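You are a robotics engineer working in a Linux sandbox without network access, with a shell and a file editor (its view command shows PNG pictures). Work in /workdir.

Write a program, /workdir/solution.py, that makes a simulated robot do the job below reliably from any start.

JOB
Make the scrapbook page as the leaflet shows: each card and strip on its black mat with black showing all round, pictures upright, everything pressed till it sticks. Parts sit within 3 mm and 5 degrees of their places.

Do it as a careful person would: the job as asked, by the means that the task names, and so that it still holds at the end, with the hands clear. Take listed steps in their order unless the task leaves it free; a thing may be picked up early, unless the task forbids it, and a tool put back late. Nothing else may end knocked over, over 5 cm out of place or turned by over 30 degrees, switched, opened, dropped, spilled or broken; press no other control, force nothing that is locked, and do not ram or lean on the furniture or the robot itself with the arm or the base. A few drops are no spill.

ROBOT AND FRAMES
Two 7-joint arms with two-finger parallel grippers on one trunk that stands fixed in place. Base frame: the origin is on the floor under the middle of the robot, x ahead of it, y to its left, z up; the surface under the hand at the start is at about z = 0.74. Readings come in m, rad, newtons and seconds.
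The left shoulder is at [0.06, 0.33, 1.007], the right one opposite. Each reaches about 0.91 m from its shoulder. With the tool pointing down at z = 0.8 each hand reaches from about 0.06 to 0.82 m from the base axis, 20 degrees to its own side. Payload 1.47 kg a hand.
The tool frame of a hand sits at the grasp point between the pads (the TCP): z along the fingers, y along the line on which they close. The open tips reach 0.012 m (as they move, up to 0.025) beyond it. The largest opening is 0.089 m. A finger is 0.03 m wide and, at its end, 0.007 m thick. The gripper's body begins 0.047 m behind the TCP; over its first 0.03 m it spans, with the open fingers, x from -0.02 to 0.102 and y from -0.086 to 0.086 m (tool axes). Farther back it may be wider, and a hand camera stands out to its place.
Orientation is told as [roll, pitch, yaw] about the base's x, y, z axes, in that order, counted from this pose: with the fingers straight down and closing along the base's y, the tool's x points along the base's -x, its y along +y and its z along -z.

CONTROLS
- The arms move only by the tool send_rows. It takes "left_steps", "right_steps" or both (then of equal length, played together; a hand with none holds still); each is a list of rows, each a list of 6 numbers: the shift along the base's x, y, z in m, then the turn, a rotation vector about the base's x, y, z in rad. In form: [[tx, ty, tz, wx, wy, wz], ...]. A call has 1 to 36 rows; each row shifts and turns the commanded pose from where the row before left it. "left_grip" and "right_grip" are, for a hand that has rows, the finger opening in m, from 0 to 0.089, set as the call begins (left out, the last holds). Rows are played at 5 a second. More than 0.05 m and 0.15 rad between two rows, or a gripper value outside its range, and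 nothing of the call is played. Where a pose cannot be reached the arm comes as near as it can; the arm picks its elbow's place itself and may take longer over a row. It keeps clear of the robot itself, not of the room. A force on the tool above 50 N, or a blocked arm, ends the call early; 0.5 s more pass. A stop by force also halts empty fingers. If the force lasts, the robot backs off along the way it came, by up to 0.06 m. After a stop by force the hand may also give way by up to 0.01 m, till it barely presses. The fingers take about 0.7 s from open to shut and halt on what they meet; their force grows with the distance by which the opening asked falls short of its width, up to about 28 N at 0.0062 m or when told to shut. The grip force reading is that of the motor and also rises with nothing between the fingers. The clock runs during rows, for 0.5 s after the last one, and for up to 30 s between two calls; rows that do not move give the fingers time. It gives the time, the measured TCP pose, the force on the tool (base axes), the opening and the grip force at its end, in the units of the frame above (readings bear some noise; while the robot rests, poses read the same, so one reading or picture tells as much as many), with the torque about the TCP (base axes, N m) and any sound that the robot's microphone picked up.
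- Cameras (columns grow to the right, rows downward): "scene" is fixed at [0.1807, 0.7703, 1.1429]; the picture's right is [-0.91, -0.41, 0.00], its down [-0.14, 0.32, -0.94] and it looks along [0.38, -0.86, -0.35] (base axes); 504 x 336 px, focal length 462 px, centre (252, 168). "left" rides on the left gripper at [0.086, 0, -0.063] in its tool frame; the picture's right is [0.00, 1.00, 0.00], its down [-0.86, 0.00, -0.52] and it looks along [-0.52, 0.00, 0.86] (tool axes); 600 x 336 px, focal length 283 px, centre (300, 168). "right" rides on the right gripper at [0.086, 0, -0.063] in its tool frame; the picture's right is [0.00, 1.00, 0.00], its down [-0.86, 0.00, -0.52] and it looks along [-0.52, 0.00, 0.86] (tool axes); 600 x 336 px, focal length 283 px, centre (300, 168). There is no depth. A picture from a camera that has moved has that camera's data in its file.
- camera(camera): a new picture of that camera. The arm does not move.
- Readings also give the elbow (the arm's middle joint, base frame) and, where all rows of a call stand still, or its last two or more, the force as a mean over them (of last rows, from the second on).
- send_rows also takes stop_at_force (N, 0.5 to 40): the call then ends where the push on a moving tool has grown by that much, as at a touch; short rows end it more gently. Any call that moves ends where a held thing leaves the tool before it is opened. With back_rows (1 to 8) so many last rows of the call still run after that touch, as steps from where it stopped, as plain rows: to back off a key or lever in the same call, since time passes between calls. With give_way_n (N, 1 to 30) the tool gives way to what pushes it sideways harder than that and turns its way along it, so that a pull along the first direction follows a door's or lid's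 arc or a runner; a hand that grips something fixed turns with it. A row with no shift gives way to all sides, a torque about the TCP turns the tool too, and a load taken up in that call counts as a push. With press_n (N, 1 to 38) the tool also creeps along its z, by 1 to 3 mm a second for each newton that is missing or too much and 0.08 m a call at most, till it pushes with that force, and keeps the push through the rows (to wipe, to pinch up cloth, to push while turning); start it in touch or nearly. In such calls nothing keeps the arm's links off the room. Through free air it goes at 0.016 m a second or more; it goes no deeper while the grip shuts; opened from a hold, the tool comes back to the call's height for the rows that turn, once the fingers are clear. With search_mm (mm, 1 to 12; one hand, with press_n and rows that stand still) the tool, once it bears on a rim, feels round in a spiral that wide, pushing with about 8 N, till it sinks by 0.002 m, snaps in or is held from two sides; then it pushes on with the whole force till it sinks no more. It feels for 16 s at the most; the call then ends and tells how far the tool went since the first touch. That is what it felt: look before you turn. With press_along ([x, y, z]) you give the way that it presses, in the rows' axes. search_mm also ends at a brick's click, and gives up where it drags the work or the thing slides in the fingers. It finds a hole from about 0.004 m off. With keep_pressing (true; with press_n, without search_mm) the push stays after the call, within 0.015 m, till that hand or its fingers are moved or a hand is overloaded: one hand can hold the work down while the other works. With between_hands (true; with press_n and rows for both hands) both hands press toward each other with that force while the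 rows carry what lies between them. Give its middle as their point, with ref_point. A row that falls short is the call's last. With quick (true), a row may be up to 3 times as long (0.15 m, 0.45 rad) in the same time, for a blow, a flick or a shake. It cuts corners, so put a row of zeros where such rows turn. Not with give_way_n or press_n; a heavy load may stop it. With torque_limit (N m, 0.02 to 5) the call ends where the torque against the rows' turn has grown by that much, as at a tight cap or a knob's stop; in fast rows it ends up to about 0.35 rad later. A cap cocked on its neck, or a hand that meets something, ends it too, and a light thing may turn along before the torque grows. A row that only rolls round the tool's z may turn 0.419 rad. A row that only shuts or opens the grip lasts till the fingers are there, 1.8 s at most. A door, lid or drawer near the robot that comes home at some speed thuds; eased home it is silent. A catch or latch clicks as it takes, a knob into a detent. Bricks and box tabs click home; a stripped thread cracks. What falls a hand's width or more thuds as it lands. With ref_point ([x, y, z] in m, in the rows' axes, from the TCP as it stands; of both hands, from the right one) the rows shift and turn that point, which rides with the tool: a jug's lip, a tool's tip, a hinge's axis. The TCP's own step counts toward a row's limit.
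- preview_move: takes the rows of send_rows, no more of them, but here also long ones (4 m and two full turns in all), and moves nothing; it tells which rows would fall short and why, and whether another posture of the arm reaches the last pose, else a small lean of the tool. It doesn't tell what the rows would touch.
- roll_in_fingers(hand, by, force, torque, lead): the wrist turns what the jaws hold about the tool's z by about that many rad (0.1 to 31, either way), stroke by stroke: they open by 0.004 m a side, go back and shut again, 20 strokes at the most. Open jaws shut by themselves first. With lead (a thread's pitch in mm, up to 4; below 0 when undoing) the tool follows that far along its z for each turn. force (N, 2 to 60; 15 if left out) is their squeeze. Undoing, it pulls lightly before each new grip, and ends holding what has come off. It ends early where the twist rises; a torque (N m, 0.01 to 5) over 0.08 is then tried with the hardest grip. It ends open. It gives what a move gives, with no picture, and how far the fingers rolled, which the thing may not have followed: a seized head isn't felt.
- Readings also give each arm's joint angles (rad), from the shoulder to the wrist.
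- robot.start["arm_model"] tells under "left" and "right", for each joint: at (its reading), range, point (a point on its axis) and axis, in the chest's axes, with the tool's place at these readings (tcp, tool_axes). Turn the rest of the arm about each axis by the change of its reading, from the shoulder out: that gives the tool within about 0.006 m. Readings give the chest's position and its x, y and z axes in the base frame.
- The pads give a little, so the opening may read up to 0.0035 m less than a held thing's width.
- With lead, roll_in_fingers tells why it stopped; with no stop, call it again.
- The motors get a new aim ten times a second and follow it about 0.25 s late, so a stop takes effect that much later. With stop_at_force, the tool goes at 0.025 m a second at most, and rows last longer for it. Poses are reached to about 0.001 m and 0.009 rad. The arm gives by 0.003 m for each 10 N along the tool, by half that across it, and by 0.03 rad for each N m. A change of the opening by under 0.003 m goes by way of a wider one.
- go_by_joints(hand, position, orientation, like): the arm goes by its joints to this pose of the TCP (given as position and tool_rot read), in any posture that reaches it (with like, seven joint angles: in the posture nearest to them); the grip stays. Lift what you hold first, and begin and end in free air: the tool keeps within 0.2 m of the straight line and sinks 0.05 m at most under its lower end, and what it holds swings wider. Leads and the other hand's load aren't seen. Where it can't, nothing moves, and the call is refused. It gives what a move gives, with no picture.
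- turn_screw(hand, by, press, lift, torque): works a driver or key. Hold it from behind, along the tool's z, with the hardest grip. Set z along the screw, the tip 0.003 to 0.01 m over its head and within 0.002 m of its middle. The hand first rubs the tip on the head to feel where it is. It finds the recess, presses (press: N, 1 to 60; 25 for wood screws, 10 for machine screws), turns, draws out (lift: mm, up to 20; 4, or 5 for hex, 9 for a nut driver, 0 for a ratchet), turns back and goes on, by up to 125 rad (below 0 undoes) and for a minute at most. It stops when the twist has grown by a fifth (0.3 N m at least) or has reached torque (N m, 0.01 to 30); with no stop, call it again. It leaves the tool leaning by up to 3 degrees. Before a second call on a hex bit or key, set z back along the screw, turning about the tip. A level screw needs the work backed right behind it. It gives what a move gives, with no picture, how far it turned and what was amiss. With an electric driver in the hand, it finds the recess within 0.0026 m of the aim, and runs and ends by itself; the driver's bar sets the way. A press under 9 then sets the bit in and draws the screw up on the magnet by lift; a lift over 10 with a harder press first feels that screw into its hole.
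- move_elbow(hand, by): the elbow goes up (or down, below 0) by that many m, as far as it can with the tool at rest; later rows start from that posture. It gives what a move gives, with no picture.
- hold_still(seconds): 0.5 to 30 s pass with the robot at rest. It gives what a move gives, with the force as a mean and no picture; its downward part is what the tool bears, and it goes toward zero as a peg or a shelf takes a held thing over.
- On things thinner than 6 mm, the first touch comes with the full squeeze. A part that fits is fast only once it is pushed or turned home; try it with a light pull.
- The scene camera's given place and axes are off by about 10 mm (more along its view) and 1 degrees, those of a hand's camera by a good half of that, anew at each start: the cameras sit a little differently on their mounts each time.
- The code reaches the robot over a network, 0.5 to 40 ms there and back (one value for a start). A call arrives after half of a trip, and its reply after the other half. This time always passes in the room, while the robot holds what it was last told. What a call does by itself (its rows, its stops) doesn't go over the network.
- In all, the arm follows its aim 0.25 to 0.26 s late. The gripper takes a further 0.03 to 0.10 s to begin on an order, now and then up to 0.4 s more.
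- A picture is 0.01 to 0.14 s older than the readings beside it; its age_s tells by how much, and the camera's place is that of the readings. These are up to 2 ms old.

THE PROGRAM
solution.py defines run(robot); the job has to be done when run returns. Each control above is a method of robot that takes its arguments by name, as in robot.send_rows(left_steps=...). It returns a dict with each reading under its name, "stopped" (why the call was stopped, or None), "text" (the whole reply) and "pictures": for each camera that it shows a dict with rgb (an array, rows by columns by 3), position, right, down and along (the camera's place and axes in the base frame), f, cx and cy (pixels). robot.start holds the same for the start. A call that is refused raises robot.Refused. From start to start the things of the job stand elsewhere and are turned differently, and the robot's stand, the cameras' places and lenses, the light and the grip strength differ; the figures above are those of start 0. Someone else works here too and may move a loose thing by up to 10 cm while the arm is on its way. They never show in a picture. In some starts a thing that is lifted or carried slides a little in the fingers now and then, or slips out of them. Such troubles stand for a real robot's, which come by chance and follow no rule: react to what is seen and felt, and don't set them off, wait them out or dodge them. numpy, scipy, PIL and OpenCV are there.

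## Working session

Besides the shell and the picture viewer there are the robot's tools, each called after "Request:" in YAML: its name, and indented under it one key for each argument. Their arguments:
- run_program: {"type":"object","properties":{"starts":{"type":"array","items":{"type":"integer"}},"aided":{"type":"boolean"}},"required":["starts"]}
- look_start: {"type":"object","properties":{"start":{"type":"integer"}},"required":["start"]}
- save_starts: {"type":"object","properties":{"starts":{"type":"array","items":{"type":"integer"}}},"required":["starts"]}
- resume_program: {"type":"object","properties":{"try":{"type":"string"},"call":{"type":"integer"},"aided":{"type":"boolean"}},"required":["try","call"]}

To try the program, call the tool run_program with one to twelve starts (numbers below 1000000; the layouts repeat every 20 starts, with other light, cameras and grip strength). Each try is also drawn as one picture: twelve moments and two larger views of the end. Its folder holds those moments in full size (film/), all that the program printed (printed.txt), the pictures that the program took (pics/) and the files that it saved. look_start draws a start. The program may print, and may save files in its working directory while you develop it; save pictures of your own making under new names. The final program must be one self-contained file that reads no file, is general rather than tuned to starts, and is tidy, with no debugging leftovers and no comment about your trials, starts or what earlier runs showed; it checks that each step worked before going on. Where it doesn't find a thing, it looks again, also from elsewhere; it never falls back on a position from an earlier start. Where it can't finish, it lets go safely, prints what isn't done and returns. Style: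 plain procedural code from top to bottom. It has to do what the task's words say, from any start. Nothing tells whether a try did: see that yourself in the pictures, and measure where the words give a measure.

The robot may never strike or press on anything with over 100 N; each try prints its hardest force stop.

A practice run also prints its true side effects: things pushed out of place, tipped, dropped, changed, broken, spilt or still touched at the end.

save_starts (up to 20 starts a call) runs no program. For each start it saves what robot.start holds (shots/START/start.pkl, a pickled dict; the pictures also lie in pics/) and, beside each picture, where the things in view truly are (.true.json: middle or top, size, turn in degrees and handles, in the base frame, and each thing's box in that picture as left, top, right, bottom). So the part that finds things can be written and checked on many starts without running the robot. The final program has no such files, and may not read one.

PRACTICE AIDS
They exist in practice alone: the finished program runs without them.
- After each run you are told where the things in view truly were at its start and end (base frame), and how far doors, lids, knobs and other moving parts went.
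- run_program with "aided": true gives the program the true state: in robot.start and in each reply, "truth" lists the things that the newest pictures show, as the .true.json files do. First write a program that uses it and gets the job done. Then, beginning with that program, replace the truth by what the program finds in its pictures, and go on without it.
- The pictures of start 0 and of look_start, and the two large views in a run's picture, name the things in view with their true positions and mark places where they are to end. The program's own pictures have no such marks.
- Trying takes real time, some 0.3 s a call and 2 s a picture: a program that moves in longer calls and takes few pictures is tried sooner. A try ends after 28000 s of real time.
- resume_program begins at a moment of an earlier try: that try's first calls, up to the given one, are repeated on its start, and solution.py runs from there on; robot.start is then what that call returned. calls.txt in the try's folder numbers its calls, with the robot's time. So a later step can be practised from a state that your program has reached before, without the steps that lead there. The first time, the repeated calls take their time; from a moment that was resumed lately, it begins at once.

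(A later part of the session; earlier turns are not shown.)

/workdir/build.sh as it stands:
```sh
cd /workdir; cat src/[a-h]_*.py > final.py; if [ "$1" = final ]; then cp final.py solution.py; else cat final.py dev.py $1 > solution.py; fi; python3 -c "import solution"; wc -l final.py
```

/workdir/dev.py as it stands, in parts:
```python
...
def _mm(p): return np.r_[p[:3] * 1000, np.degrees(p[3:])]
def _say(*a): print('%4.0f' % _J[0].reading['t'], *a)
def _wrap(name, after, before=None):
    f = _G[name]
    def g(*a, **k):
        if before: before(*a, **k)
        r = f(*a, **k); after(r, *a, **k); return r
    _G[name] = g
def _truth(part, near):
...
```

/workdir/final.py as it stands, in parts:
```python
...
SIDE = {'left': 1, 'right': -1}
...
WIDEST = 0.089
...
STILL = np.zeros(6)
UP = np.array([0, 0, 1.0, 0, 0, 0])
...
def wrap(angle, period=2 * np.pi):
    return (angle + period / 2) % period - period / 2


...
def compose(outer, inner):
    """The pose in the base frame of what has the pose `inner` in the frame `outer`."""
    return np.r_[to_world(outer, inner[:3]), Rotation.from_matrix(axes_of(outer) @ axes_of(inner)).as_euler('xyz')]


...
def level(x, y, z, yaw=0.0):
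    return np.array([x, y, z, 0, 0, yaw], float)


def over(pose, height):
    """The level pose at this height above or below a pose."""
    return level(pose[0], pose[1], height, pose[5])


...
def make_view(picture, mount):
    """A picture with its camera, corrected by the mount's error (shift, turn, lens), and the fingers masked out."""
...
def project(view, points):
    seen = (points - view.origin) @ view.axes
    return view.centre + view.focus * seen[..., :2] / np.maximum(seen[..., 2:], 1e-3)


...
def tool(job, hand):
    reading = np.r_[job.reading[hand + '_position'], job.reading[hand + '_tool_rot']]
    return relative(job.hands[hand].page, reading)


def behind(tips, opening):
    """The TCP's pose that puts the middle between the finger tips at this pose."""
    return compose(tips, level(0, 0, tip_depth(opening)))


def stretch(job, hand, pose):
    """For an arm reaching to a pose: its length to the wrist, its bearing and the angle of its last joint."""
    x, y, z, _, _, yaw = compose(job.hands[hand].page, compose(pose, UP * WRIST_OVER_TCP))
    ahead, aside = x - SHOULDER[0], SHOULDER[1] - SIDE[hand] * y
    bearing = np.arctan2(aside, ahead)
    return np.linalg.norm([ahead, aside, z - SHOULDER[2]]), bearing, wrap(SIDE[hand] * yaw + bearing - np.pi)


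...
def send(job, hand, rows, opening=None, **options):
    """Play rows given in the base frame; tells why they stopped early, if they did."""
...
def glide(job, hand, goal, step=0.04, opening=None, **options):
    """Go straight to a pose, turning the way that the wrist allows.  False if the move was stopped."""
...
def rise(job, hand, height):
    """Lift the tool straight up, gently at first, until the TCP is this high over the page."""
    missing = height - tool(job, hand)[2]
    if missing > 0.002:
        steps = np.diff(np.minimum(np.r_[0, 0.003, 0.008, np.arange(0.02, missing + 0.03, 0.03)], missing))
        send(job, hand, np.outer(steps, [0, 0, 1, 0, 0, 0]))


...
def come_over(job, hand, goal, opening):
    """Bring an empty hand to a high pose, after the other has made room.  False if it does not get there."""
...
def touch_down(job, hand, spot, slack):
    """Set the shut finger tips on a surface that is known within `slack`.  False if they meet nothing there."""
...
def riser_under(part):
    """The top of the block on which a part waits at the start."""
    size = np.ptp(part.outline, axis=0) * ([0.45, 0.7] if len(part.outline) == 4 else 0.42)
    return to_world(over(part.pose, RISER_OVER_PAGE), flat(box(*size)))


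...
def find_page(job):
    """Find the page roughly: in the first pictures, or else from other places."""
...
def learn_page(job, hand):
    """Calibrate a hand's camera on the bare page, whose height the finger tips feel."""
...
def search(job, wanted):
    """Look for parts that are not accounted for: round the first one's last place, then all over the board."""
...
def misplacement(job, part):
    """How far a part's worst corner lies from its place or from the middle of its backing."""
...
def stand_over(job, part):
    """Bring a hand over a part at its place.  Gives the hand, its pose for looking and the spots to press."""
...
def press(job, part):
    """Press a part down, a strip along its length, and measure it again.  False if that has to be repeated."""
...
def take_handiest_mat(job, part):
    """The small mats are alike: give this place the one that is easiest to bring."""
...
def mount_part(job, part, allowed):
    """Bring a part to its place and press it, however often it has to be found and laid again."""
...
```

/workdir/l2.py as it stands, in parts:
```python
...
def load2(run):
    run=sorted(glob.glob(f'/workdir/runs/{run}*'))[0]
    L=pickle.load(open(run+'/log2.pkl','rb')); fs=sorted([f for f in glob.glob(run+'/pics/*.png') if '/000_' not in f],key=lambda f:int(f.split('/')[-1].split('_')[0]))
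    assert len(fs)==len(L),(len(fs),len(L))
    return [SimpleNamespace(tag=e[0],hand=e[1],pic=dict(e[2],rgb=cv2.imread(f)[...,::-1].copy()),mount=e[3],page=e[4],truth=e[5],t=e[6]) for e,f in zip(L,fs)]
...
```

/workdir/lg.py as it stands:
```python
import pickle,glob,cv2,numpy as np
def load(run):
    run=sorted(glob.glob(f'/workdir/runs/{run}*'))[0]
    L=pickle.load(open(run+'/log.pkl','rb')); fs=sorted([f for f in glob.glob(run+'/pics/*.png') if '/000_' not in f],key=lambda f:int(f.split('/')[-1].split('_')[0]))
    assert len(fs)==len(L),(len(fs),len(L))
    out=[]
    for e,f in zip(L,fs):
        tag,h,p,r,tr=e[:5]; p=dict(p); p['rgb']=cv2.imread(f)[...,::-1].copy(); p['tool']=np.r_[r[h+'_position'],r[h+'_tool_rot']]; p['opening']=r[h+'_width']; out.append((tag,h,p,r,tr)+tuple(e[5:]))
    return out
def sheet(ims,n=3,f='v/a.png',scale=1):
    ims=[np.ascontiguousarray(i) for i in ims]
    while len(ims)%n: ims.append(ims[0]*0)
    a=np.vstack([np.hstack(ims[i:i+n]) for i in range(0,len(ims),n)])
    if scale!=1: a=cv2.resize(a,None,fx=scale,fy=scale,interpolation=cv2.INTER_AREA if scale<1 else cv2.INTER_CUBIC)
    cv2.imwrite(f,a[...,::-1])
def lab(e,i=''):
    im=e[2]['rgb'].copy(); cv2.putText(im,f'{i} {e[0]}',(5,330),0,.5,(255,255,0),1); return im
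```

```bash
cd /workdir && ls runs/051_start55/pics | grep png | sed -n 16,34p | tr '\n' ' '; python3 - <<'EOF'
import cv2,glob,numpy as np,pickle
def pics(r): return sorted([f for f in glob.glob(f'runs/{r}/pics/*.png') if '/000_' not in f],key=lambda f:int(f.split('/')[-1].split('_')[0]))
a=pics('051_start55'); print([f.split('/')[-1] for f in a[17:30]])
ims=[cv2.resize(cv2.imread(f)[130:336,190:410],None,fx=2.4,fy=2.4,interpolation=cv2.INTER_CUBIC) for f in a[18:24]]
cv2.imwrite('v/a.png',np.vstack([np.hstack(ims[:3]),np.hstack(ims[3:])]))
EOF
```

```text
083_left.png 095_left.png 104_left.png 120_right.png 123_right.png 136_right.png 147_right.png 157_right.png 159_right.png 163_right.png 164_right.png 166_right.png 168_right.png 170_right.png 173_right.png 176_right.png 181_right.png 185_right.png 191_left.png ['136_right.png', '147_right.png', '157_right.png', '159_right.png', '163_right.png', '164_right.png', '166_right.png', '168_right.png', '170_right.png', '173_right.png', '176_right.png', '181_right.png', '185_right.png']
```

View /workdir/v/a.png

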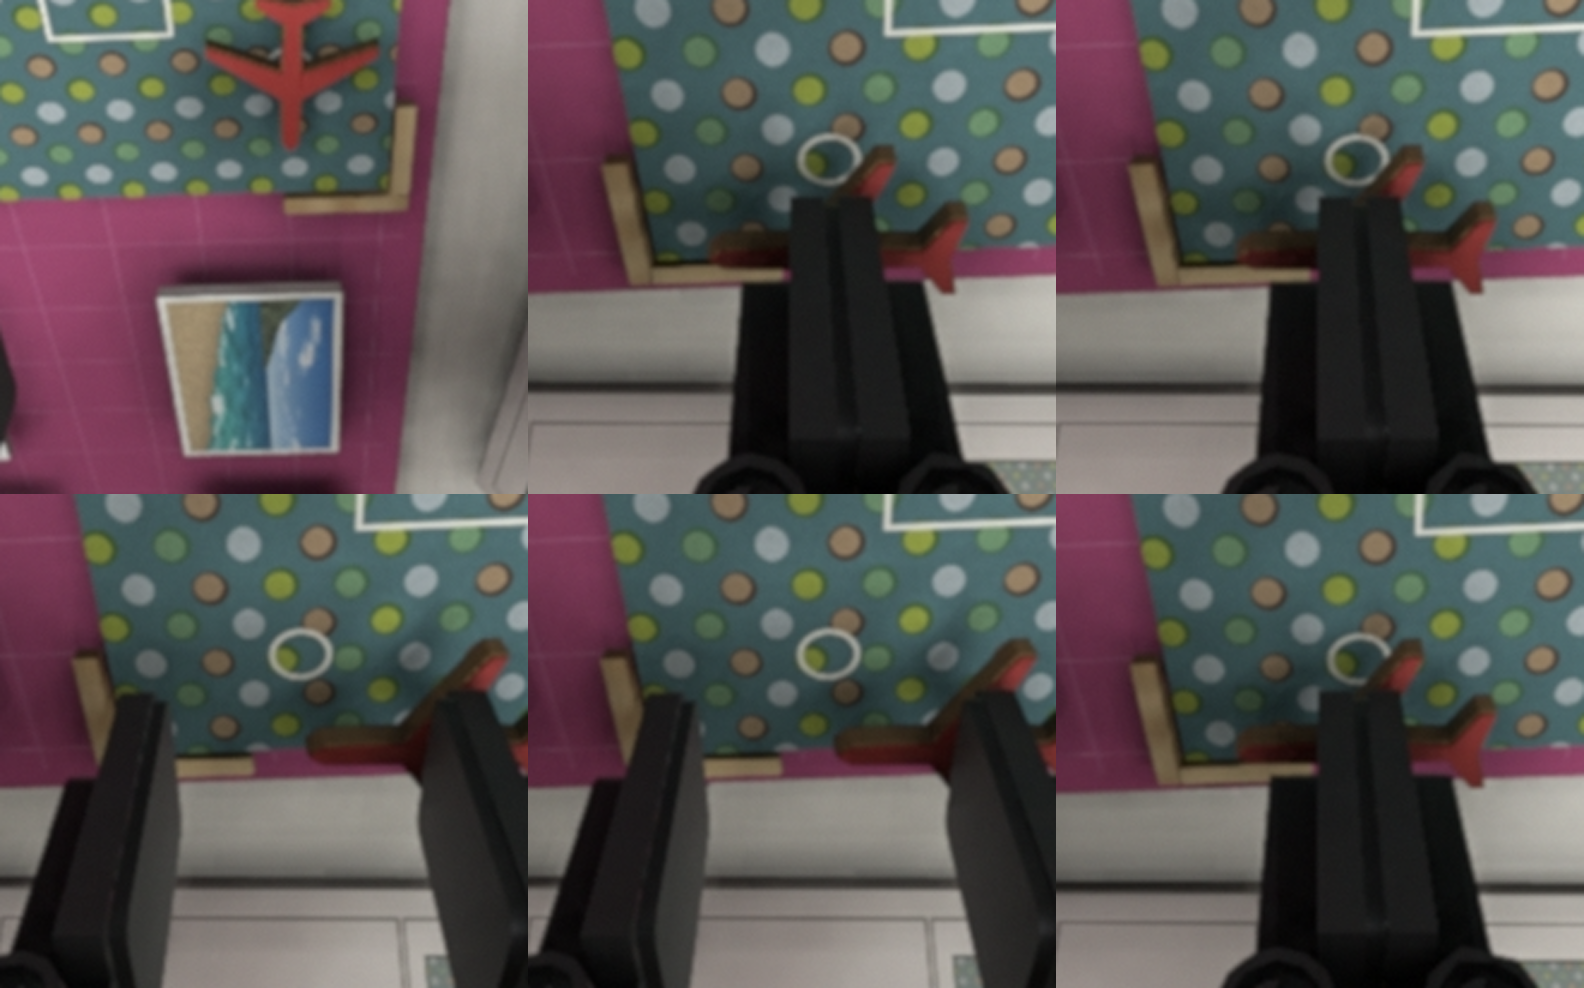

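```bash
cd /workdir && cat > xc4.py <<'EOF'

def _setup(job):
    find_page(job); [learn_page(job, h) for h in SIDE]; search(job, job.parts); job.risers = [riser_under(p) for p in job.parts if p.seen]
def _tz(job, h, part):
    r = job.robot.camera(camera=h); _TR[0] = r.get('truth'); key = part.name.split()[0] if part.name != 'middle mat' else 'small black'
    c = [t for t in _TR[0] if key in t['name']]
    return c and min([(np.hypot(*(np.array(t['centre'][:2]) - job.reading[h + '_position'][:2])), t['centre'], t['yaw'], t['tilt']) for t in c])[1:]
def _prof(job, h, part, spot):
    glide(job, h, behind(spot, 0) + UP * .02, opening=0); send(job, h, [STILL] * 3); touch_down(job, h, spot, .004); out = []
    length, bearing, _ = stretch(job, h, tool(job, h)); slant = 0.7 - 0.58 * length
    way = [-np.sin(slant) * np.cos(bearing), np.sin(slant) * np.sin(bearing) * SIDE[h], -np.cos(slant)]
    for F in (3, 6, 10, 15, 25):
        send(job, h, [STILL] * 12, press_n=F * np.cos(slant), press_along=way, keep_pressing=True)
        out.append('%.1fN:%.2f' % (job.reading[h + '_ft_force'][2], (tool(job, h)[2] - behind(spot, 0)[2]) * 1e3))
        if F in (6, 15) and part: out.append(str(_tz(job, h, part)))
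    send(job, h, [-0.001 * UP] * 5, stop_at_force=2); rise(job, h, .05)
    _say('RES', part and part.name, *out, part and _tz(job, h, part))
def make_page(job):
    _setup(job)
    for k in (1, 11, 12, 10):
        part = job.parts[k]; take_handiest_mat(job, part); mount_part(job, part, .0025); h, stance, spots = stand_over(job, part)
        if k == 1: _prof(job, h, None, level(-.07, 0, 0, spots[0][5]))
        for n in range(2): _prof(job, h, part, spots[0])
EOF
sh build.sh xc4.py
```

```text
1168 final.py
```

Request:
run_program:
  starts: [55]
  aided: true

```text
start 55: the program ran to its end; ended at 558 s after 353 calls; force stops 0; side effects: none; picture: runs/052_start55/film.png
truly, at the start (base frame, m): thin black strip middle [0.52, 0.235, 0.756], turned 0.0 degrees; orange pattern strip middle [0.52, 0.18, 0.756], turned 0.0 degrees; small black mat middle [0.595, -0.342, 0.756], turned -90.0 degrees; small beach print middle [0.595, -0.228, 0.756], turned -90.0 degrees; small black mat middle [0.485, -0.342, 0.756], turned -90.0 degrees; motto card middle [0.485, -0.228, 0.756], turned -90.0 degrees; small black mat middle [0.375, -0.342, 0.756], turned -90.0 degrees; small hills print middle [0.375, -0.228, 0.756], turned -90.0 degrees; broad black strip middle [0.52, 0.364, 0.756], turned 0.0 degrees; grey marbled band middle [0.52, 0.296, 0.756], turned 0.0 degrees; gold chipboard star middle [0.362, 0.195, 0.757], turned -90.0 degrees; brown chipboard compass middle [0.36, 0.265, 0.756], turned -90.0 degrees; red chipboard aeroplane middle [0.36, 0.335, 0.757], turned -90.0 degrees; polka-dot album page middle [0.48, -0.01, 0.747], turned -90.0 degrees; pink project board middle [0.48, -0.01, 0.747], turned -90.0 degrees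; scrapbook page leaflet middle [0.783, -0.106, 0.873], turned -93.0 degrees
truly, at the end (base frame, m): thin black strip middle [0.52, 0.235, 0.756], turned 0.0 degrees; orange pattern strip middle [0.52, 0.18, 0.756], turned 0.0 degrees; small black mat middle [0.595, -0.342, 0.756], turned -90.0 degrees; small beach print middle [0.595, -0.228, 0.756], turned -90.0 degrees; small black mat middle [0.491, -0.008, 0.75], turned -90.0 degrees; motto card middle [0.485, -0.228, 0.756], turned -90.0 degrees; small black mat middle [0.375, -0.342, 0.756], turned -90.0 degrees; small hills print middle [0.375, -0.228, 0.756], turned -90.0 degrees; broad black strip middle [0.52, 0.364, 0.756], turned 0.0 degrees; grey marbled band middle [0.52, 0.296, 0.756], turned 0.0 degrees; gold chipboard star middle [0.359, -0.119, 0.75], turned -90.0 degrees; brown chipboard compass middle [0.357, 0.101, 0.75], turned -91.0 degrees; red chipboard aeroplane middle [0.608, -0.122, 0.75], turned -90.0 degrees
Not done: left mat, right mat, broad black strip, thin black strip, beach print, motto card, hills print, grey band, orange strip
```

```bash
cd /workdir; for d in runs/052_*; do echo $d; grep -n -E "RES|STOP|SOUND|FAIL|Stopped" $d/out.txt | cut -c1-250 | head -50; done
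```

```text
runs/052_start55
38: 199 RES None 3.3N:-0.30 6.5N:-0.30 9.3N:-0.30 15.6N:-0.40 24.1N:-0.50 None
44: 221 RES middle mat 4.5N:-0.30 7.6N:-0.30 ([0.49, -0.009, 0.75], -90.0, 0) 10.7N:-0.30 15.2N:-0.40 ([0.491, -0.008, 0.75], -90.0, 0) 24.5N:-0.50 ([0.491, -0.008, 0.75], -90.0, 0)
50: 243 RES middle mat 2.9N:-0.30 6.9N:-0.30 ([0.491, -0.008, 0.75], -90.0, 0) 10.6N:-0.30 16.2N:-0.40 ([0.491, -0.008, 0.75], -90.0, 0) 24.9N:-0.40 ([0.491, -0.008, 0.75], -90.0, 0)
71: 323 RES compass 3.0N:-0.50 4.0N:-0.50 ([0.357, 0.101, 0.75], -91.0, 0) 8.5N:-0.50 14.5N:-0.60 ([0.357, 0.101, 0.75], -91.0, 0) 23.9N:-0.70 ([0.357, 0.101, 0.75], -91.0, 0)
77: 346 RES compass 2.3N:-0.60 4.7N:-0.60 ([0.357, 0.101, 0.75], -91.0, 0) 8.9N:-0.70 15.2N:-0.70 ([0.357, 0.101, 0.75], -91.0, 0) 23.9N:-0.90 ([0.357, 0.101, 0.75], -91.0, 0)
98: 425 RES star 4.7N:-0.40 7.9N:-0.40 ([0.359, -0.119, 0.75], -90.0, 0) 10.4N:-0.50 14.5N:-0.50 ([0.359, -0.12, 0.75], -90.0, 0) 25.7N:-0.60 ([0.359, -0.12, 0.75], -90.0, 0)
104: 447 RES star 3.0N:-0.20 6.2N:-0.30 ([0.359, -0.12, 0.75], -90.0, 0) 10.5N:-0.30 16.2N:-0.40 ([0.359, -0.12, 0.75], -90.0, 0) 25.3N:-0.50 ([0.359, -0.12, 0.75], -90.0, 0)
125: 532 RES aeroplane 3.5N:-0.40 6.5N:-0.40 ([0.608, -0.122, 0.75], -90.0, 0) 11.0N:-0.40 15.4N:-0.30 ([0.608, -0.122, 0.75], -90.0, 0) 26.5N:-0.40 ([0.608, -0.122, 0.75], -90.0, 0)
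131: 555 RES aeroplane 3.8N:-0.40 5.3N:-0.40 ([0.608, -0.122, 0.75], -90.0, 0) 10.6N:-0.50 14.2N:-0.60 ([0.608, -0.122, 0.75], -90.0, 0) 25.9N:-0.70 ([0.608, -0.122, 0.75], -90.0, 0)
```

```bash
cd /workdir && cat > xc5.py <<'EOF'

def _setup(job):
    find_page(job); [learn_page(job, h) for h in SIDE]; search(job, job.parts); job.risers = [riser_under(p) for p in job.parts if p.seen]
_V = [(-90, 0)]; _rng = np.random.default_rng(1); _so = stand_over
def stand_over(job, part):
    turn, tilt = _V[0]; h = 'right'
    spot = compose(over(part.pose, 0), level(*_rng.uniform(-.0007, .0007, 2), part.thickness, np.radians(turn)))
    if job.hands[h].parked or abs(wrap(spot[5] - tool(job, h)[5])) > .5 or np.linalg.norm(spot[:2] - tool(job, h)[:2]) > .05: come_over(job, h, over(spot, .11), WIDEST)
    return h, spot, [compose(compose(spot, np.array([0, 0, 0, 0, tilt, 0])), level(-0.015 * (tilt > 0), 0, 0))]
_wrap('press_spot', lambda r, job, hand, spot, spread=0: spread and _say('RES   rub', spread, r))
_wrap('check', lambda r, job, part, *a: part.seen or _say('RES   not seen', _V[0], '#%d' % (len(_LOG) - 1), _truth(part, part.pose)))
def make_page(job):
    _setup(job)
    part = job.parts[10]; mount_part(job, part, .0025)
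    V = [(-90, .15), (-90, 0), (90, .15), (-45, 0)]; N = [0] * 4; E = [0] * 4
    try:
      for block in range(12):
        k = block % 4; _V[0] = V[k]
        for n in range(15):
            n0 = len(_LOG); p0 = part.pose; ok = press(job, part); N[k] += 1; E[k] += len(_LOG) > n0 + 1
            if not ok: _say('RES notok', V[k], part.seen, _mm(part.pose - p0))
            if not part.seen or misplacement(job, part) > .0035: _say('RES remount'); mount_part(job, part, .0025)
    finally: _say('RES', V, N, E)
EOF
sh build.sh xc5.py
```

```text
1168 final.py
```

Request:
run_program:
  starts: [41,52,55]
  aided: true

```text
start 41: the program ran to its end; ended at 3233 s after 2200 calls; force stops 0; side effects: none; picture: runs/053_start41/film.png
truly, at the start (base frame, m): thin black strip middle [0.42, 0.135, 0.756], turned 0.0 degrees; orange pattern strip middle [0.42, 0.08, 0.756], turned 0.0 degrees; small black mat middle [0.495, -0.442, 0.756], turned -90.0 degrees; small beach print middle [0.495, -0.328, 0.756], turned -90.0 degrees; small black mat middle [0.385, -0.442, 0.756], turned -90.0 degrees; motto card middle [0.385, -0.328, 0.756], turned -90.0 degrees; small black mat middle [0.275, -0.442, 0.756], turned -90.0 degrees; small hills print middle [0.275, -0.328, 0.756], turned -90.0 degrees; broad black strip middle [0.42, 0.264, 0.756], turned 0.0 degrees; grey marbled band middle [0.42, 0.196, 0.756], turned 0.0 degrees; gold chipboard star middle [0.262, 0.095, 0.757], turned -90.0 degrees; brown chipboard compass middle [0.26, 0.165, 0.756], turned -90.0 degrees; red chipboard aeroplane middle [0.26, 0.235, 0.757], turned -90.0 degrees; polka-dot album page middle [0.38, -0.11, 0.747], turned -90.0 degrees; pink project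 board middle [0.38, -0.11, 0.747], turned -90.0 degrees; scrapbook page leaflet middle [0.712, -0.187, 0.873], turned -88.0 degrees
truly, at the end (base frame, m): thin black strip middle [0.422, 0.136, 0.756], turned 0.0 degrees; orange pattern strip middle [0.422, 0.081, 0.756], turned 0.0 degrees; small black mat middle [0.498, -0.441, 0.756], turned -90.0 degrees; small beach print middle [0.498, -0.327, 0.756], turned -90.0 degrees; small black mat middle [0.388, -0.441, 0.756], turned -90.0 degrees; motto card middle [0.388, -0.327, 0.756], turned -90.0 degrees; small black mat middle [0.278, -0.441, 0.756], turned -90.0 degrees; small hills print middle [0.278, -0.327, 0.756], turned -90.0 degrees; broad black strip middle [0.422, 0.265, 0.756], turned 0.0 degrees; grey marbled band middle [0.422, 0.197, 0.756], turned 0.0 degrees; gold chipboard star middle [0.264, 0.096, 0.757], turned -90.0 degrees; brown chipboard compass middle [0.262, 0.166, 0.756], turned -90.0 degrees; red chipboard aeroplane middle [0.511, -0.222, 0.75], turned -90.0 degrees
Not done: left mat, middle mat, right mat, broad black strip, thin black strip, beach print, motto card, hills print, grey band, orange strip, compass, star

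start 52: the program ran to its end; ended at 1481 s after 1042 calls; force stops 0; side effects: none; picture: runs/053_start52/film.png
truly, at the start (base frame, m): thin black strip middle [0.52, 0.185, 0.756], turned 0.0 degrees; orange pattern strip middle [0.52, 0.13, 0.756], turned 0.0 degrees; small black mat middle [0.595, -0.392, 0.756], turned -90.0 degrees; small beach print middle [0.595, -0.278, 0.756], turned -90.0 degrees; small black mat middle [0.485, -0.392, 0.756], turned -90.0 degrees; motto card middle [0.485, -0.278, 0.756], turned -90.0 degrees; small black mat middle [0.375, -0.392, 0.756], turned -90.0 degrees; small hills print middle [0.375, -0.278, 0.756], turned -90.0 degrees; broad black strip middle [0.52, 0.314, 0.756], turned 0.0 degrees; grey marbled band middle [0.52, 0.246, 0.756], turned 0.0 degrees; gold chipboard star middle [0.362, 0.145, 0.757], turned -90.0 degrees; brown chipboard compass middle [0.36, 0.215, 0.756], turned -90.0 degrees; red chipboard aeroplane middle [0.36, 0.285, 0.757], turned -90.0 degrees; polka-dot album page middle [0.48, -0.06, 0.747], turned -90.0 degrees; pink project board middle [0.48, -0.06, 0.747], turned -90.0 degrees; scrapbook page leaflet middle [0.81, -0.024, 0.873], turned -92.0 degrees
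truly, at the end (base frame, m): thin black strip middle [0.52, 0.185, 0.756], turned 0.0 degrees; orange pattern strip middle [0.521, 0.13, 0.756], turned 0.0 degrees; small black mat middle [0.596, -0.391, 0.756], turned -90.0 degrees; small beach print middle [0.596, -0.277, 0.756], turned -90.0 degrees; small black mat middle [0.486, -0.392, 0.756], turned -90.0 degrees; motto card middle [0.486, -0.278, 0.756], turned -90.0 degrees; small black mat middle [0.376, -0.392, 0.756], turned -90.0 degrees; small hills print middle [0.376, -0.278, 0.756], turned -90.0 degrees; broad black strip middle [0.52, 0.314, 0.756], turned 0.0 degrees; grey marbled band middle [0.52, 0.246, 0.756], turned 0.0 degrees; gold chipboard star middle [0.362, 0.145, 0.757], turned -90.0 degrees; brown chipboard compass middle [0.36, 0.215, 0.756], turned -90.0 degrees; red chipboard aeroplane middle [0.633, -0.147, 0.755], turned -73.0 degrees
Not done: left mat, middle mat, right mat, broad black strip, thin black strip, beach print, motto card, hills print, grey band, orange strip, aeroplane, compass, star

start 55: the program ran to its end; ended at 3273 s after 2184 calls; force stops 0; side effects: none; picture: runs/053_start55/film.png
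truly, at the start (base frame, m): thin black strip middle [0.52, 0.235, 0.756], turned 0.0 degrees; orange pattern strip middle [0.52, 0.18, 0.756], turned 0.0 degrees; small black mat middle [0.595, -0.342, 0.756], turned -90.0 degrees; small beach print middle [0.595, -0.228, 0.756], turned -90.0 degrees; small black mat middle [0.485, -0.342, 0.756], turned -90.0 degrees; motto card middle [0.485, -0.228, 0.756], turned -90.0 degrees; small black mat middle [0.375, -0.342, 0.756], turned -90.0 degrees; small hills print middle [0.375, -0.228, 0.756], turned -90.0 degrees; broad black strip middle [0.52, 0.364, 0.756], turned 0.0 degrees; grey marbled band middle [0.52, 0.296, 0.756], turned 0.0 degrees; gold chipboard star middle [0.362, 0.195, 0.757], turned -90.0 degrees; brown chipboard compass middle [0.36, 0.265, 0.756], turned -90.0 degrees; red chipboard aeroplane middle [0.36, 0.335, 0.757], turned -90.0 degrees; polka-dot album page middle [0.48, -0.01, 0.747], turned -90.0 degrees; pink project board middle [0.48, -0.01, 0.747], turned -90.0 degrees; scrapbook page leaflet middle [0.783, -0.106, 0.873], turned -93.0 degrees
truly, at the end (base frame, m): thin black strip middle [0.523, 0.237, 0.756], turned 0.0 degrees; orange pattern strip middle [0.523, 0.182, 0.756], turned 0.0 degrees; small black mat middle [0.6, -0.34, 0.756], turned -90.0 degrees; small beach print middle [0.599, -0.226, 0.756], turned -90.0 degrees; small black mat middle [0.49, -0.34, 0.756], turned -90.0 degrees; motto card middle [0.489, -0.226, 0.756], turned -90.0 degrees; small black mat middle [0.38, -0.341, 0.756], turned -90.0 degrees; small hills print middle [0.379, -0.227, 0.756], turned -90.0 degrees; broad black strip middle [0.522, 0.366, 0.756], turned 0.0 degrees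; grey marbled band middle [0.522, 0.298, 0.756], turned 0.0 degrees; gold chipboard star middle [0.365, 0.196, 0.757], turned -90.0 degrees; brown chipboard compass middle [0.363, 0.266, 0.756], turned -90.0 degrees; red chipboard aeroplane middle [0.612, -0.121, 0.751], turned -90.0 degrees
Not done: left mat, middle mat, right mat, broad black strip, thin black strip, beach print, motto card, hills print, grey band, orange strip, compass, star
```

```bash
cd /workdir; for d in runs/053_*; do echo $d; grep -n -E "RES|STOP|SOUND|FAIL|Stopped" $d/out.txt | cut -c1-200 | head -60; done
```

```text
runs/053_start41
46: 229 RES   not seen (-90, 0.15) #19 [  84.  -131.   101.5   46. ] tilt 57
47: 233    STOP stopped in row 2 (right hand): the held thing left the tool; [ 128.8 -102.1   52.4   -0.1    8.7  -89.6]
48: 234    STOP stopped in row 3 (right hand): the held thing left the tool; [ 128.7 -101.8   48.4   -0.2    8.7  -89.6]
51: 242 RES   rub 0.012 True
55: 247 RES   not seen (-90, 0.15) #21 [ 123.  -135.    -0.5   42. ]
58: 262 RES   rub 0.024 True
62: 267 RES   not seen (-90, 0.15) #23 [ 123.  -135.    -0.5   42. ]
63: 267 RES notok (-90, 0.15) False [0. 0. 0. 0. 0. 0.]
64: 267 RES remount
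130: 500 RES   not seen (-90, 0.15) #42 [  83.  -132.   104.5   14. ] tilt 45
133: 515 RES   rub 0.012 True
136: 517 RES notok (-90, 0.15) True [-1.4  0.8  0.1  0.3 -0.  16.9]
137: 517 RES remount
178: 655 RES   not seen (-90, 0) #55 [ 175.  -112.   101.5    0. ] tilt 7
181: 670 RES   rub 0.012 True
184: 672 RES notok (-90, 0) True [ 1.  -1.3 -0.1 -0.  -0.   1.7]
225: 825 RES notok (90, 0.15) True [ 0.1  1.2  0.1  0.   0.  -0.2]
255: 936 RES   not seen (90, 0.15) #74 [172.  -99.  102.5   5. ]
258: 952 RES   rub 0.012 True
261: 954 RES notok (90, 0.15) True [-1.  -0.9 -0.1  0.   0.   3. ]
262: 954 RES remount
310:1143 RES notok (-45, 0) True [ 0.3 -0.9  0.2 -0.   0.   0.2]
491:1800 RES notok (90, 0.15) True [ 0.1  1.4  0.   0.  -0.  -0.1]
552:2034 RES notok (-45, 0) True [ 0.3 -0.9  0.2 -0.   0.  -0. ]
678:2484 RES   not seen (-90, 0) #180 [  78.  -101.    89.5  -12. ] tilt 79
681:2499 RES   rub 0.012 True
685:2506 RES   not seen (-90, 0) #182 [116.  -85.   -0.5 -44. ]
688:2522 RES   rub 0.024 True
692:2527 RES   not seen (-90, 0) #184 [116.  -85.   -0.5 -44. ]
693:2527 RES notok (-90, 0) False [0. 0. 0. 0. 0. 0.]
694:2527 RES remount
767:2802 RES notok (90, 0.15) True [ 0.   1.  -0.   0.   0.  -0.1]
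828:3031 RES notok (-45, 0) True [ 0.3 -1.   0.3 -0.   0.   0.1]
885:3229 RES [(-90, 0.15), (-90, 0), (90, 0.15), (-45, 0)] [45, 45, 45, 45] [2, 2, 1, 0]
runs/053_start52
34: 218 RES   not seen (-90, 0) #20 [ 173.  -113.    98.5    2. ] tilt 26
37: 233 RES   rub 0.012 True
179: 745 RES notok (90, 0.15) True [-0.1  1.1 -0.   0.  -0.  -0.2]
227: 926 RES notok (90, 0.15) True [-0.3 -0.3  0.2  0.  -0.  -0.1]
231: 937 RES notok (90, 0.15) True [-0.1 -0.1  0.1  0.  -0.  -0.1]
235: 948 RES notok (90, 0.15) True [ 0.1 -0.   0.1  0.  -0.   0.1]
239: 966 RES notok (-45, 0) True [ 0.6 -0.6  0.2 -0.  -0.  -0.1]
243: 975 RES notok (-45, 0) True [-0.1  0.1  0.1 -0.  -0.  -0. ]
247: 984 RES notok (-45, 0) True [-0.1  0.1  0.1 -0.  -0.   0.1]
251: 994 RES notok (-45, 0) True [-0.   0.   0.  -0.  -0.  -0.1]
255:1002 RES notok (-45, 0) True [-0.1  0.   0.1 -0.  -0.   0. ]
259:1012 RES notok (-45, 0) True [ 0.  0.  0. -0. -0. -0.]
263:1021 RES notok (-45, 0) True [-0. -0.  0. -0. -0. -0.]
267:1031 RES notok (-45, 0) True [-0. -0.  0. -0. -0.  0.]
271:1040 RES notok (-45, 0) True [ 0.  0.  0. -0. -0.  0.]
275:1049 RES notok (-45, 0) True [-0. -0.  0. -0. -0. -0.]
279:1059 RES notok (-45, 0) True [-0.1  0.   0.1 -0.  -0.  -0.1]
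283:1068 RES notok (-45, 0) True [ 0. -0. -0. -0. -0.  0.]
287:1076 RES notok (-45, 0) True [ 0. -0. -0. -0. -0.  0.]
291:1086 RES notok (-45, 0) True [-0.   0.   0.  -0.  -0.  -0.1]
295:1097 RES notok (-45, 0) True [ 0.   0.  -0.  -0.  -0.   0.1]
299:1110 RES notok (-90, 0.15) True [ 0.2 -0.4  0.  -0.  -0.   0.1]
303:1120 RES notok (-90, 0.15) True [-0.  0.  0. -0. -0. -0.]
307:1128 RES notok (-90, 0.15) True [ 0.   0.   0.1 -0.  -0.   0.1]
311:1138 RES notok (-90, 0.15) True [-0.   0.   0.1 -0.  -0.  -0.1]
315:1147 RES notok (-90, 0.15) True [ 0.  -0.  -0.  -0.  -0.   0.1]
319:1158 RES notok (-90, 0.15) True [-0.  -0.  -0.  -0.  -0.   0.1]
323:1169 RES notok (-90, 0.15) True [-0.  -0.  -0.  -0.  -0.  -0.1]
327:1178 RES notok (-90, 0.15) True [-0.   0.   0.  -0.  -0.  -0.1]
331:1187 RES notok (-90, 0.15) True [ 0.   0.   0.  -0.  -0.   0.1]
335:1196 RES notok (-90, 0.15) True [-0.  -0.   0.  -0.  -0.  -0.1]
339:1205 RES notok (-90, 0.15) True [ 0.  -0.  -0.  -0.  -0.   0.1]
343:1215 RES notok (-90, 0.15) True [ 0.  -0.  -0.  -0.  -0.  -0.1]
347:1225 RES notok (-90, 0.15) True [-0.   0.1  0.1 -0.  -0.   0. ]
351:1233 RES notok (-90, 0.15) True [ 0.  0. -0. -0. -0. -0.]
355:1243 RES notok (-90, 0.15) True [ 0.  -0.1 -0.  -0.  -0.  -0. ]
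359:1252 RES notok (-90, 0) True [-0.  0.  0. -0. -0.  0.]
363:1261 RES notok (-90, 0) True [-0.   0.  -0.  -0.  -0.   0.1]
367:1270 RES notok (-90, 0) True [-0.  0.  0. -0. -0. -0.]
371:1281 RES notok (-90, 0) True [ 0. -0. -0. -0. -0. -0.]
375:1291 RES notok (-90, 0) True [ 0.   0.   0.  -0.  -0.   0.1]
379:1300 RES notok (-90, 0) True [-0.  -0.  -0.  -0.  -0.  -0.1]
383:1310 RES notok (-90, 0) True [ 0. -0. -0. -0. -0. -0.]
387:1319 RES notok (-90, 0) True [-0. -0. -0. -0. -0.  0.]
391:1329 RES notok (-90, 0) True [-0. -0.  0. -0.  0. -0.]
396:1342 RES   not seen (-90, 0) #112 [ 178.  -100.    88.5   14. ] tilt 79
399:1358 RES   rub 0.012 True
403:1365 RES   not seen (-90, 0) #114 [149.  -89.    4.5  15. ] tilt 1
406:1381 RES   rub 0.024 True
410:1387 RES   not seen (-90, 0) #116 [148.4 -90.6   4.5  16. ] tilt 1
411:1387 RES notok (-90, 0) False [0. 0. 0. 0. 0. 0.]
412:1387 RES remount
433:1473 RES [(-90, 0.15), (-90, 0), (90, 0.15), (-45, 0)] [30, 25, 15, 15] [0, 1, 0, 0]
434:Stopped: no hand can take the aeroplane to its place
runs/053_start55
157: 650 RES notok (90, 0.15) True [-0.1  1.8  0.   0.  -0.   0.1]
215: 866 RES   not seen (90, 0.15) #61 [ 84.  -98.  101.5  -1. ] tilt 5
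218: 883 RES   rub 0.012 True
221: 885 RES notok (90, 0.15) True [ 0.8  0.3 -0.1  0.  -0.  -0.9]
226: 908 RES notok (-45, 0) True [ 0.6 -1.4  0.3 -0.  -0.  -0.1]
260:1025 RES   not seen (-45, 0) #72 [  96.  -146.    99.5   -1. ] tilt 10
263:1040 RES   rub 0.012 True
266:1042 RES notok (-45, 0) True [-0.8  0.7  0.  -0.  -0.  -1. ]
359:1379 RES remount
431:1653 RES notok (90, 0.15) True [-0.1  1.1 -0.1  0.  -0.   0.2]
461:1764 RES   not seen (90, 0.15) #123 [ 79.  -99.  100.5   2. ] tilt 6
464:1780 RES   rub 0.012 True
467:1782 RES notok (90, 0.15) True [-0.4 -0.1 -0.1  0.   0.  -0.5]
500:1912 RES notok (-45, 0) True [ 0.9 -1.8  0.4 -0.  -0.   0.1]
578:2192 RES   not seen (-90, 0.15) #152 [  79.  -130.    99.5   64. ] tilt 68
581:2207 RES   rub 0.012 True
585:2213 RES   not seen (-90, 0.15) #154 [ 116.  -130.    -0.5   35. ]
588:2227 RES   rub 0.024 True
592:2233 RES   not seen (-90, 0.15) #156 [ 116.  -130.     0.5   35. ]
593:2233 RES notok (-90, 0.15) False [0. 0. 0. 0. 0. 0.]
594:2233 RES remount
708:2649 RES   not seen (-90, 0) #187 [  81.  -112.   101.5  -15. ] tilt 19
711:2664 RES   rub 0.012 True
714:2666 RES notok (-90, 0) True [ -5.6  -0.7  -0.    0.8  -0.2 -18.1]
715:2666 RES remount
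740:2764 RES   not seen (90, 0.15) #196 [171.  -97.  102.5   3. ] tilt 1
743:2781 RES   rub 0.012 True
746:2784 RES notok (90, 0.15) True [-0.8 -0.3 -0.3  0.  -0.   3.3]
755:2816 RES remount
823:3069 RES notok (-45, 0) True [ 1.  -1.8  0.4 -0.  -0.   0.2]
880:3269 RES [(-90, 0.15), (-90, 0), (90, 0.15), (-45, 0)] [45, 45, 45, 45] [1, 1, 3, 1]
```

```bash
cd /workdir && sed -n '215,236p;388,434p' runs/053_start52/out.txt | cut -c1-170; python3 l2.py 053_start52 111 112 114 116 119 121
```

```text
 884  check aeroplane True off 1.5
 892    touch True -0.5
 895    pressing [-1.5, -0.5, 15.8]
 900   #67 check aeroplane [ 126.8 -113.3   -1.5   -0.5    0.    -0.1] | [ 127.  -113.    -0.5    0. ]
 900  check aeroplane True off 1.3
 908    touch True -0.4
 910    pressing [0.8, 0.4, 15.9]
 915   #68 check aeroplane [ 126.6 -113.    -1.3   -0.4    0.    -0.4] | [ 127.  -114.     3.5    0. ] tilt 1
 915  check aeroplane True off 1.8
 923    touch True 3.6
 926   #69 check aeroplane [ 126.2 -113.4   -1.1   -0.4    0.    -0.5] | [ 127.  -113.     3.5    0. ] tilt 1
 926  check aeroplane True off 1.7
 926 RES notok (90, 0.15) True [-0.3 -0.3  0.2  0.  -0.  -0.1]
 934    touch True 3.6
 937   #70 check aeroplane [ 126.1 -113.5   -1.    -0.4   -0.    -0.6] | [ 127.  -113.     3.5    0. ] tilt 1
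 937  check aeroplane True off 1.8
 937 RES notok (90, 0.15) True [-0.1 -0.1  0.1  0.  -0.  -0.1]
 945    touch True 3.3
 948   #71 check aeroplane [ 126.2 -113.5   -0.9   -0.3   -0.    -0.5] | [ 127.  -114.     3.5    0. ] tilt 1
 948  check aeroplane True off 1.7
 948 RES notok (90, 0.15) True [ 0.1 -0.   0.1  0.  -0.   0.1]
 962    touch True 3.6
1325    touch True 3.6
1329   #110 check aeroplane [ 126.8 -114.3   -0.1   -1.1   -0.4   -0.4] | [ 127.  -113.     3.5    0. ] tilt 1
1329  check aeroplane True off 0.6
1329 RES notok (-90, 0) True [-0. -0.  0. -0.  0. -0.]
1335    touch False 3.4
1338   #111 check aeroplane None | [ 179.  -102.    55.5   58. ] tilt 71
1342   #112 check aeroplane None | [ 178.  -100.    88.5   14. ] tilt 79
1342  check aeroplane False off 0.6
1342 RES   not seen (-90, 0) #112 [ 178.  -100.    88.5   14. ] tilt 79
1351    touch True -1.5
1354    pressing [-1.4, -0.9, 16.1]
1358 RES   rub 0.012 True
1361   #113 check aeroplane None | [149.  -89.    4.5  15. ] tilt 1
1365   #114 check aeroplane None | [149.  -89.    4.5  15. ] tilt 1
1365  check aeroplane False off 0.6
1365 RES   not seen (-90, 0) #114 [149.  -89.    4.5  15. ] tilt 1
1374    touch True -1.5
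1376    pressing [-1.9, -0.2, 15.4]
1381 RES   rub 0.024 True
1383   #115 check aeroplane None | [148.4 -90.6   4.5  16. ] tilt 1
1387   #116 check aeroplane None | [148.4 -90.6   4.5  16. ] tilt 1
1387  check aeroplane False off 0.6
1387 RES   not seen (-90, 0) #116 [148.4 -90.6   4.5  16. ] tilt 1
1387 RES notok (-90, 0) False [0. 0. 0. 0. 0. 0.]
1387 RES remount
1393   #117 search aeroplane [150.1 -89.3   2.   -0.    0.   17.2] | [148.4 -90.6   4.5  16. ] tilt 1
1393  plan aeroplane None
1408   #119 inspect aeroplane [149.6 -89.3   3.9  -0.    0.   16.5] | [148.4 -90.6   4.5  16. ] tilt 1
1408  plan aeroplane None
1416   #121 inspect aeroplane [149.4 -89.9   4.4  -0.    0.   16.6] | [148.4 -90.6   4.5  16. ] tilt 1
1416  plan aeroplane None
1425   #123 inspect aeroplane [149.7 -89.3   3.5  -0.    0.   16.5] | [148.4 -90.6   4.5  16. ] tilt 1
1425  plan aeroplane None
1433   #125 inspect aeroplane [149.6 -88.9   3.1  -0.    0.   16.5] | [148.4 -90.6   4.5  16. ] tilt 1
1433  plan aeroplane None
1440   #127 inspect aeroplane [149.6 -89.4   3.7  -0.    0.   16.5] | [148.4 -90.6   4.5  16. ] tilt 1
1440  plan aeroplane None
1449   #129 inspect aeroplane [149.4 -89.6   4.2  -0.    0.1  16.4] | [148.4 -90.6   4.5  16. ] tilt 1
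1449  plan aeroplane None
1457   #131 inspect aeroplane [149.5 -89.4   4.2  -0.    0.1  16.4] | [148.4 -90.6   4.5  16. ] tilt 1
1457  plan aeroplane None
1465   #133 inspect aeroplane [149.6 -89.1   3.2  -0.    0.1  16.6] | [148.4 -90.6   4.5  16. ] tilt 1
1465  plan aeroplane None
1473   #135 inspect aeroplane [149.6 -89.6   4.   -0.    0.1  16.5] | [148.4 -90.6   4.5  16. ] tilt 1
1473  plan aeroplane None
1473 RES [(-90, 0.15), (-90, 0), (90, 0.15), (-45, 0)] [30, 25, 15, 15] [0, 1, 0, 0]
Stopped: no hand can take the aeroplane to its place
```

View /workdir/v/a.png

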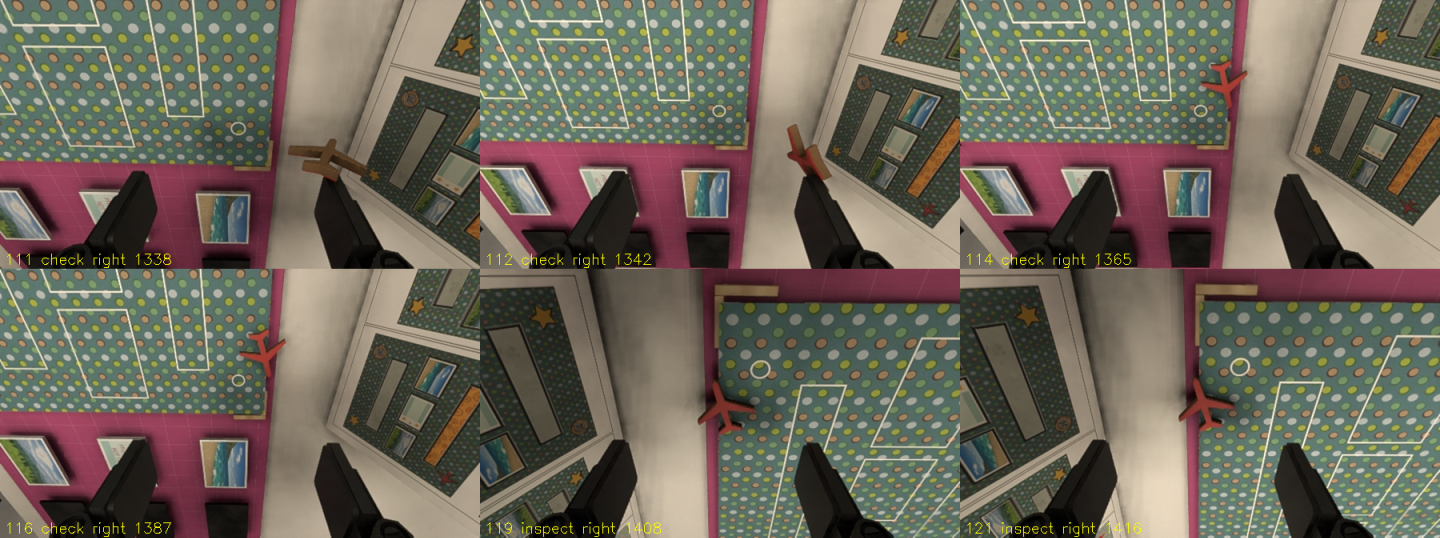

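```bash
cd /workdir && python3 -c "
import pickle
L=pickle.load(open('runs/053_start52/log2.pkl','rb'))
for i in (20,22,66,67,68,69,110,114,135):
  print(i,[(t['name'][:9],t['centre'],t['yaw'],t['tilt'],t['foot_top_z']) for t in L[i][5] if 'album' in t['name'] or 'board' in t['name'].split() or 'aero' in t['name']])
"
```

```text
20 [('red chipb', [0.653, -0.173, 0.849], -88.0, 26, [0.838, 0.861]), ('polka-dot', [0.48, -0.06, 0.747], -90.0, 0, [0.746, 0.748]), ('pink proj', [0.48, -0.06, 0.747], -90.0, 0, [0.74, 0.754])]
22 [('red chipb', [0.607, -0.175, 0.751], -85.0, 0, [0.748, 0.753]), ('polka-dot', [0.48, -0.06, 0.747], -90.0, 0, [0.746, 0.748]), ('pink proj', [0.48, -0.06, 0.747], -90.0, 0, [0.74, 0.754])]
66 [('red chipb', [0.609, -0.172, 0.75], -90.0, 0, [0.748, 0.753]), ('polka-dot', [0.482, -0.059, 0.747], -90.0, 0, [0.746, 0.748]), ('pink proj', [0.481, -0.06, 0.747], -90.0, 0, [0.74, 0.754])]
67 [('red chipb', [0.609, -0.172, 0.75], -90.0, 0, [0.748, 0.753]), ('polka-dot', [0.482, -0.059, 0.747], -90.0, 0, [0.746, 0.748]), ('pink proj', [0.481, -0.06, 0.747], -90.0, 0, [0.74, 0.754])]
68 [('red chipb', [0.609, -0.172, 0.754], -90.0, 1, [0.751, 0.757]), ('polka-dot', [0.482, -0.058, 0.749], -90.0, 1, [0.746, 0.752]), ('pink proj', [0.481, -0.06, 0.747], -90.0, 0, [0.74, 0.754])]
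69 [('red chipb', [0.609, -0.172, 0.754], -90.0, 1, [0.751, 0.757]), ('polka-dot', [0.482, -0.059, 0.749], -90.0, 1, [0.746, 0.752]), ('pink proj', [0.481, -0.06, 0.747], -90.0, 0, [0.74, 0.754])]
110 [('red chipb', [0.61, -0.171, 0.754], -90.0, 1, [0.751, 0.757]), ('polka-dot', [0.483, -0.058, 0.749], -90.0, 1, [0.746, 0.752]), ('pink proj', [0.481, -0.06, 0.747], -90.0, 0, [0.74, 0.754])]
114 [('red chipb', [0.631, -0.147, 0.755], -75.0, 1, [0.752, 0.757]), ('polka-dot', [0.482, -0.058, 0.749], -90.0, 1, [0.746, 0.752]), ('pink proj', [0.481, -0.06, 0.747], -90.0, 0, [0.74, 0.754])]
135 [('red chipb', [0.633, -0.147, 0.755], -73.0, 1, [0.752, 0.757]), ('polka-dot', [0.483, -0.059, 0.749], -89.0, 1, [0.746, 0.752]), ('pink proj', [0.481, -0.06, 0.747], -90.0, 0, [0.74, 0.754])]
```

```bash
cd /workdir && python3 - <<'EOF'
from l2 import *
ims=[]
for run,i in (('053_start52',111),('053_start52',112),('053_start52',20),('053_start41',19),('053_start41',42),('053_start41',180),('053_start55',152),('053_start55',187)):
    e=load2(run)[i]; v=make_view(e.pic,e.mount); t=[t for t in e.truth if 'aero' in t['name']][0]
    c=project(v,np.array(t['centre'])); s=3.6
    M=np.array([[s,0,200-s*c[0]],[0,s,200-s*c[1]]]); ims.append(cv2.warpAffine(np.clip(v.rgb*1.6,0,255).astype('u1'),M,(400,400),flags=cv2.INTER_CUBIC)[...,::-1])
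cv2.imwrite('v/a.png',np.vstack([np.hstack(ims[:4]),np.hstack(ims[4:])]))
EOF
```

```text
(no output)
```

View /workdir/v/a.png

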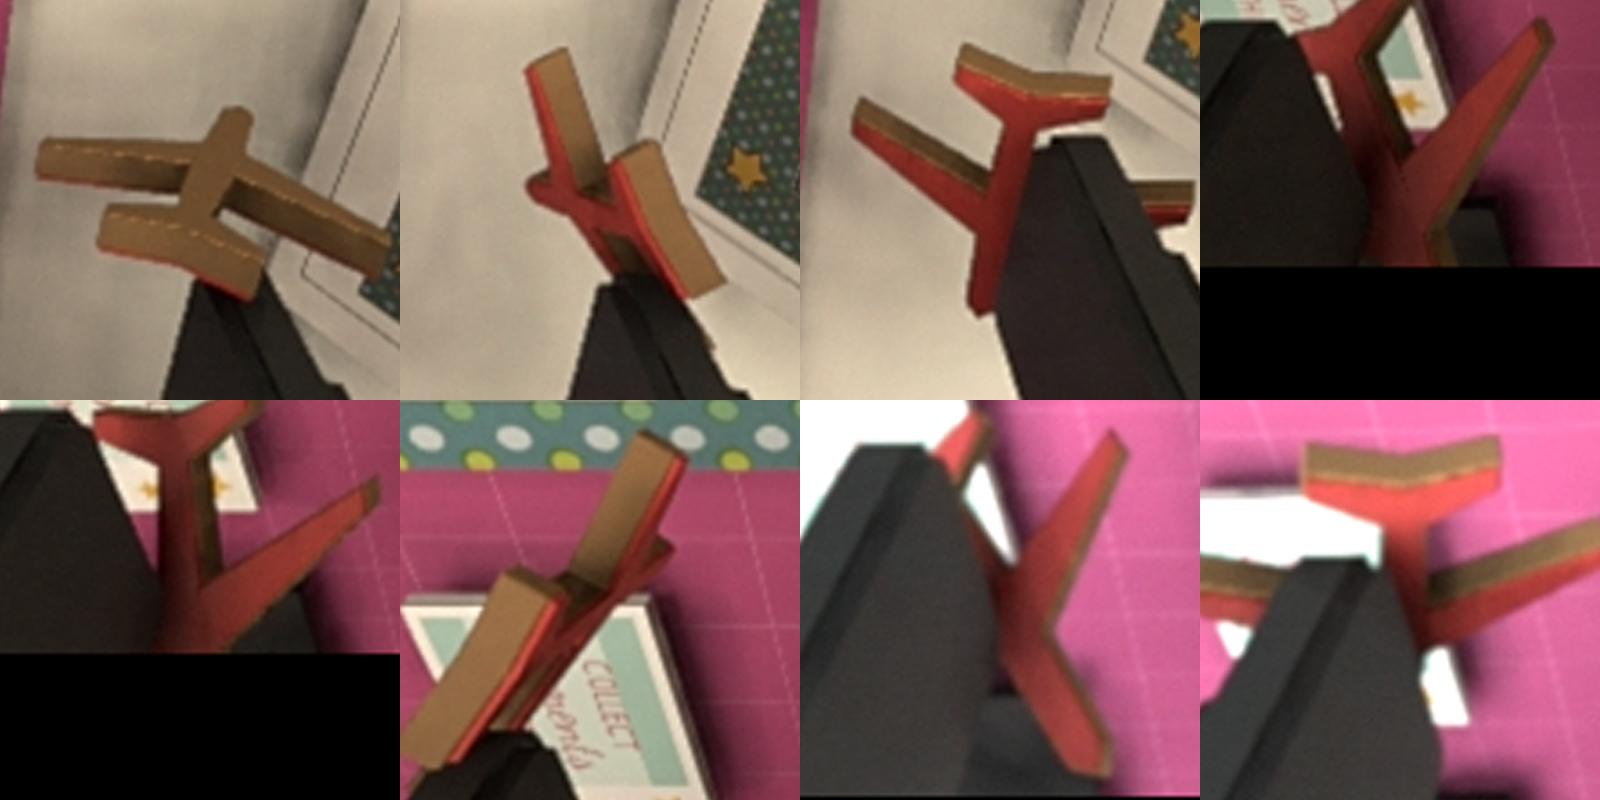

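```bash
cd /workdir && python3 - <<'EOF'
s=open('xc5.py').read()
s=s.replace("return h, spot, [compose(compose(spot, np.array([0, 0, 0, 0, tilt, 0])), level(-0.015 * (tilt > 0), 0, 0))]",
 "return h, spot, [compose(compose(spot, np.array([0, 0, 0, tilt, 0, 0])), level(0, 0.007 * np.sign(tilt), 0))]")
s=s.replace("V = [(-90, .15), (-90, 0), (90, .15), (-45, 0)]; N = [0] * 4; E = [0] * 4","V = [(-90, .25), (-90, -.25), (-45, .25), (-45, 0)]; N = [0] * 4; E = [0] * 4")
s=s.replace("if not ok: _say","if not ok and n: _say")
open('xc6.py','w').write(s)
EOF
sh build.sh xc6.py
```

```text
1168 final.py
```

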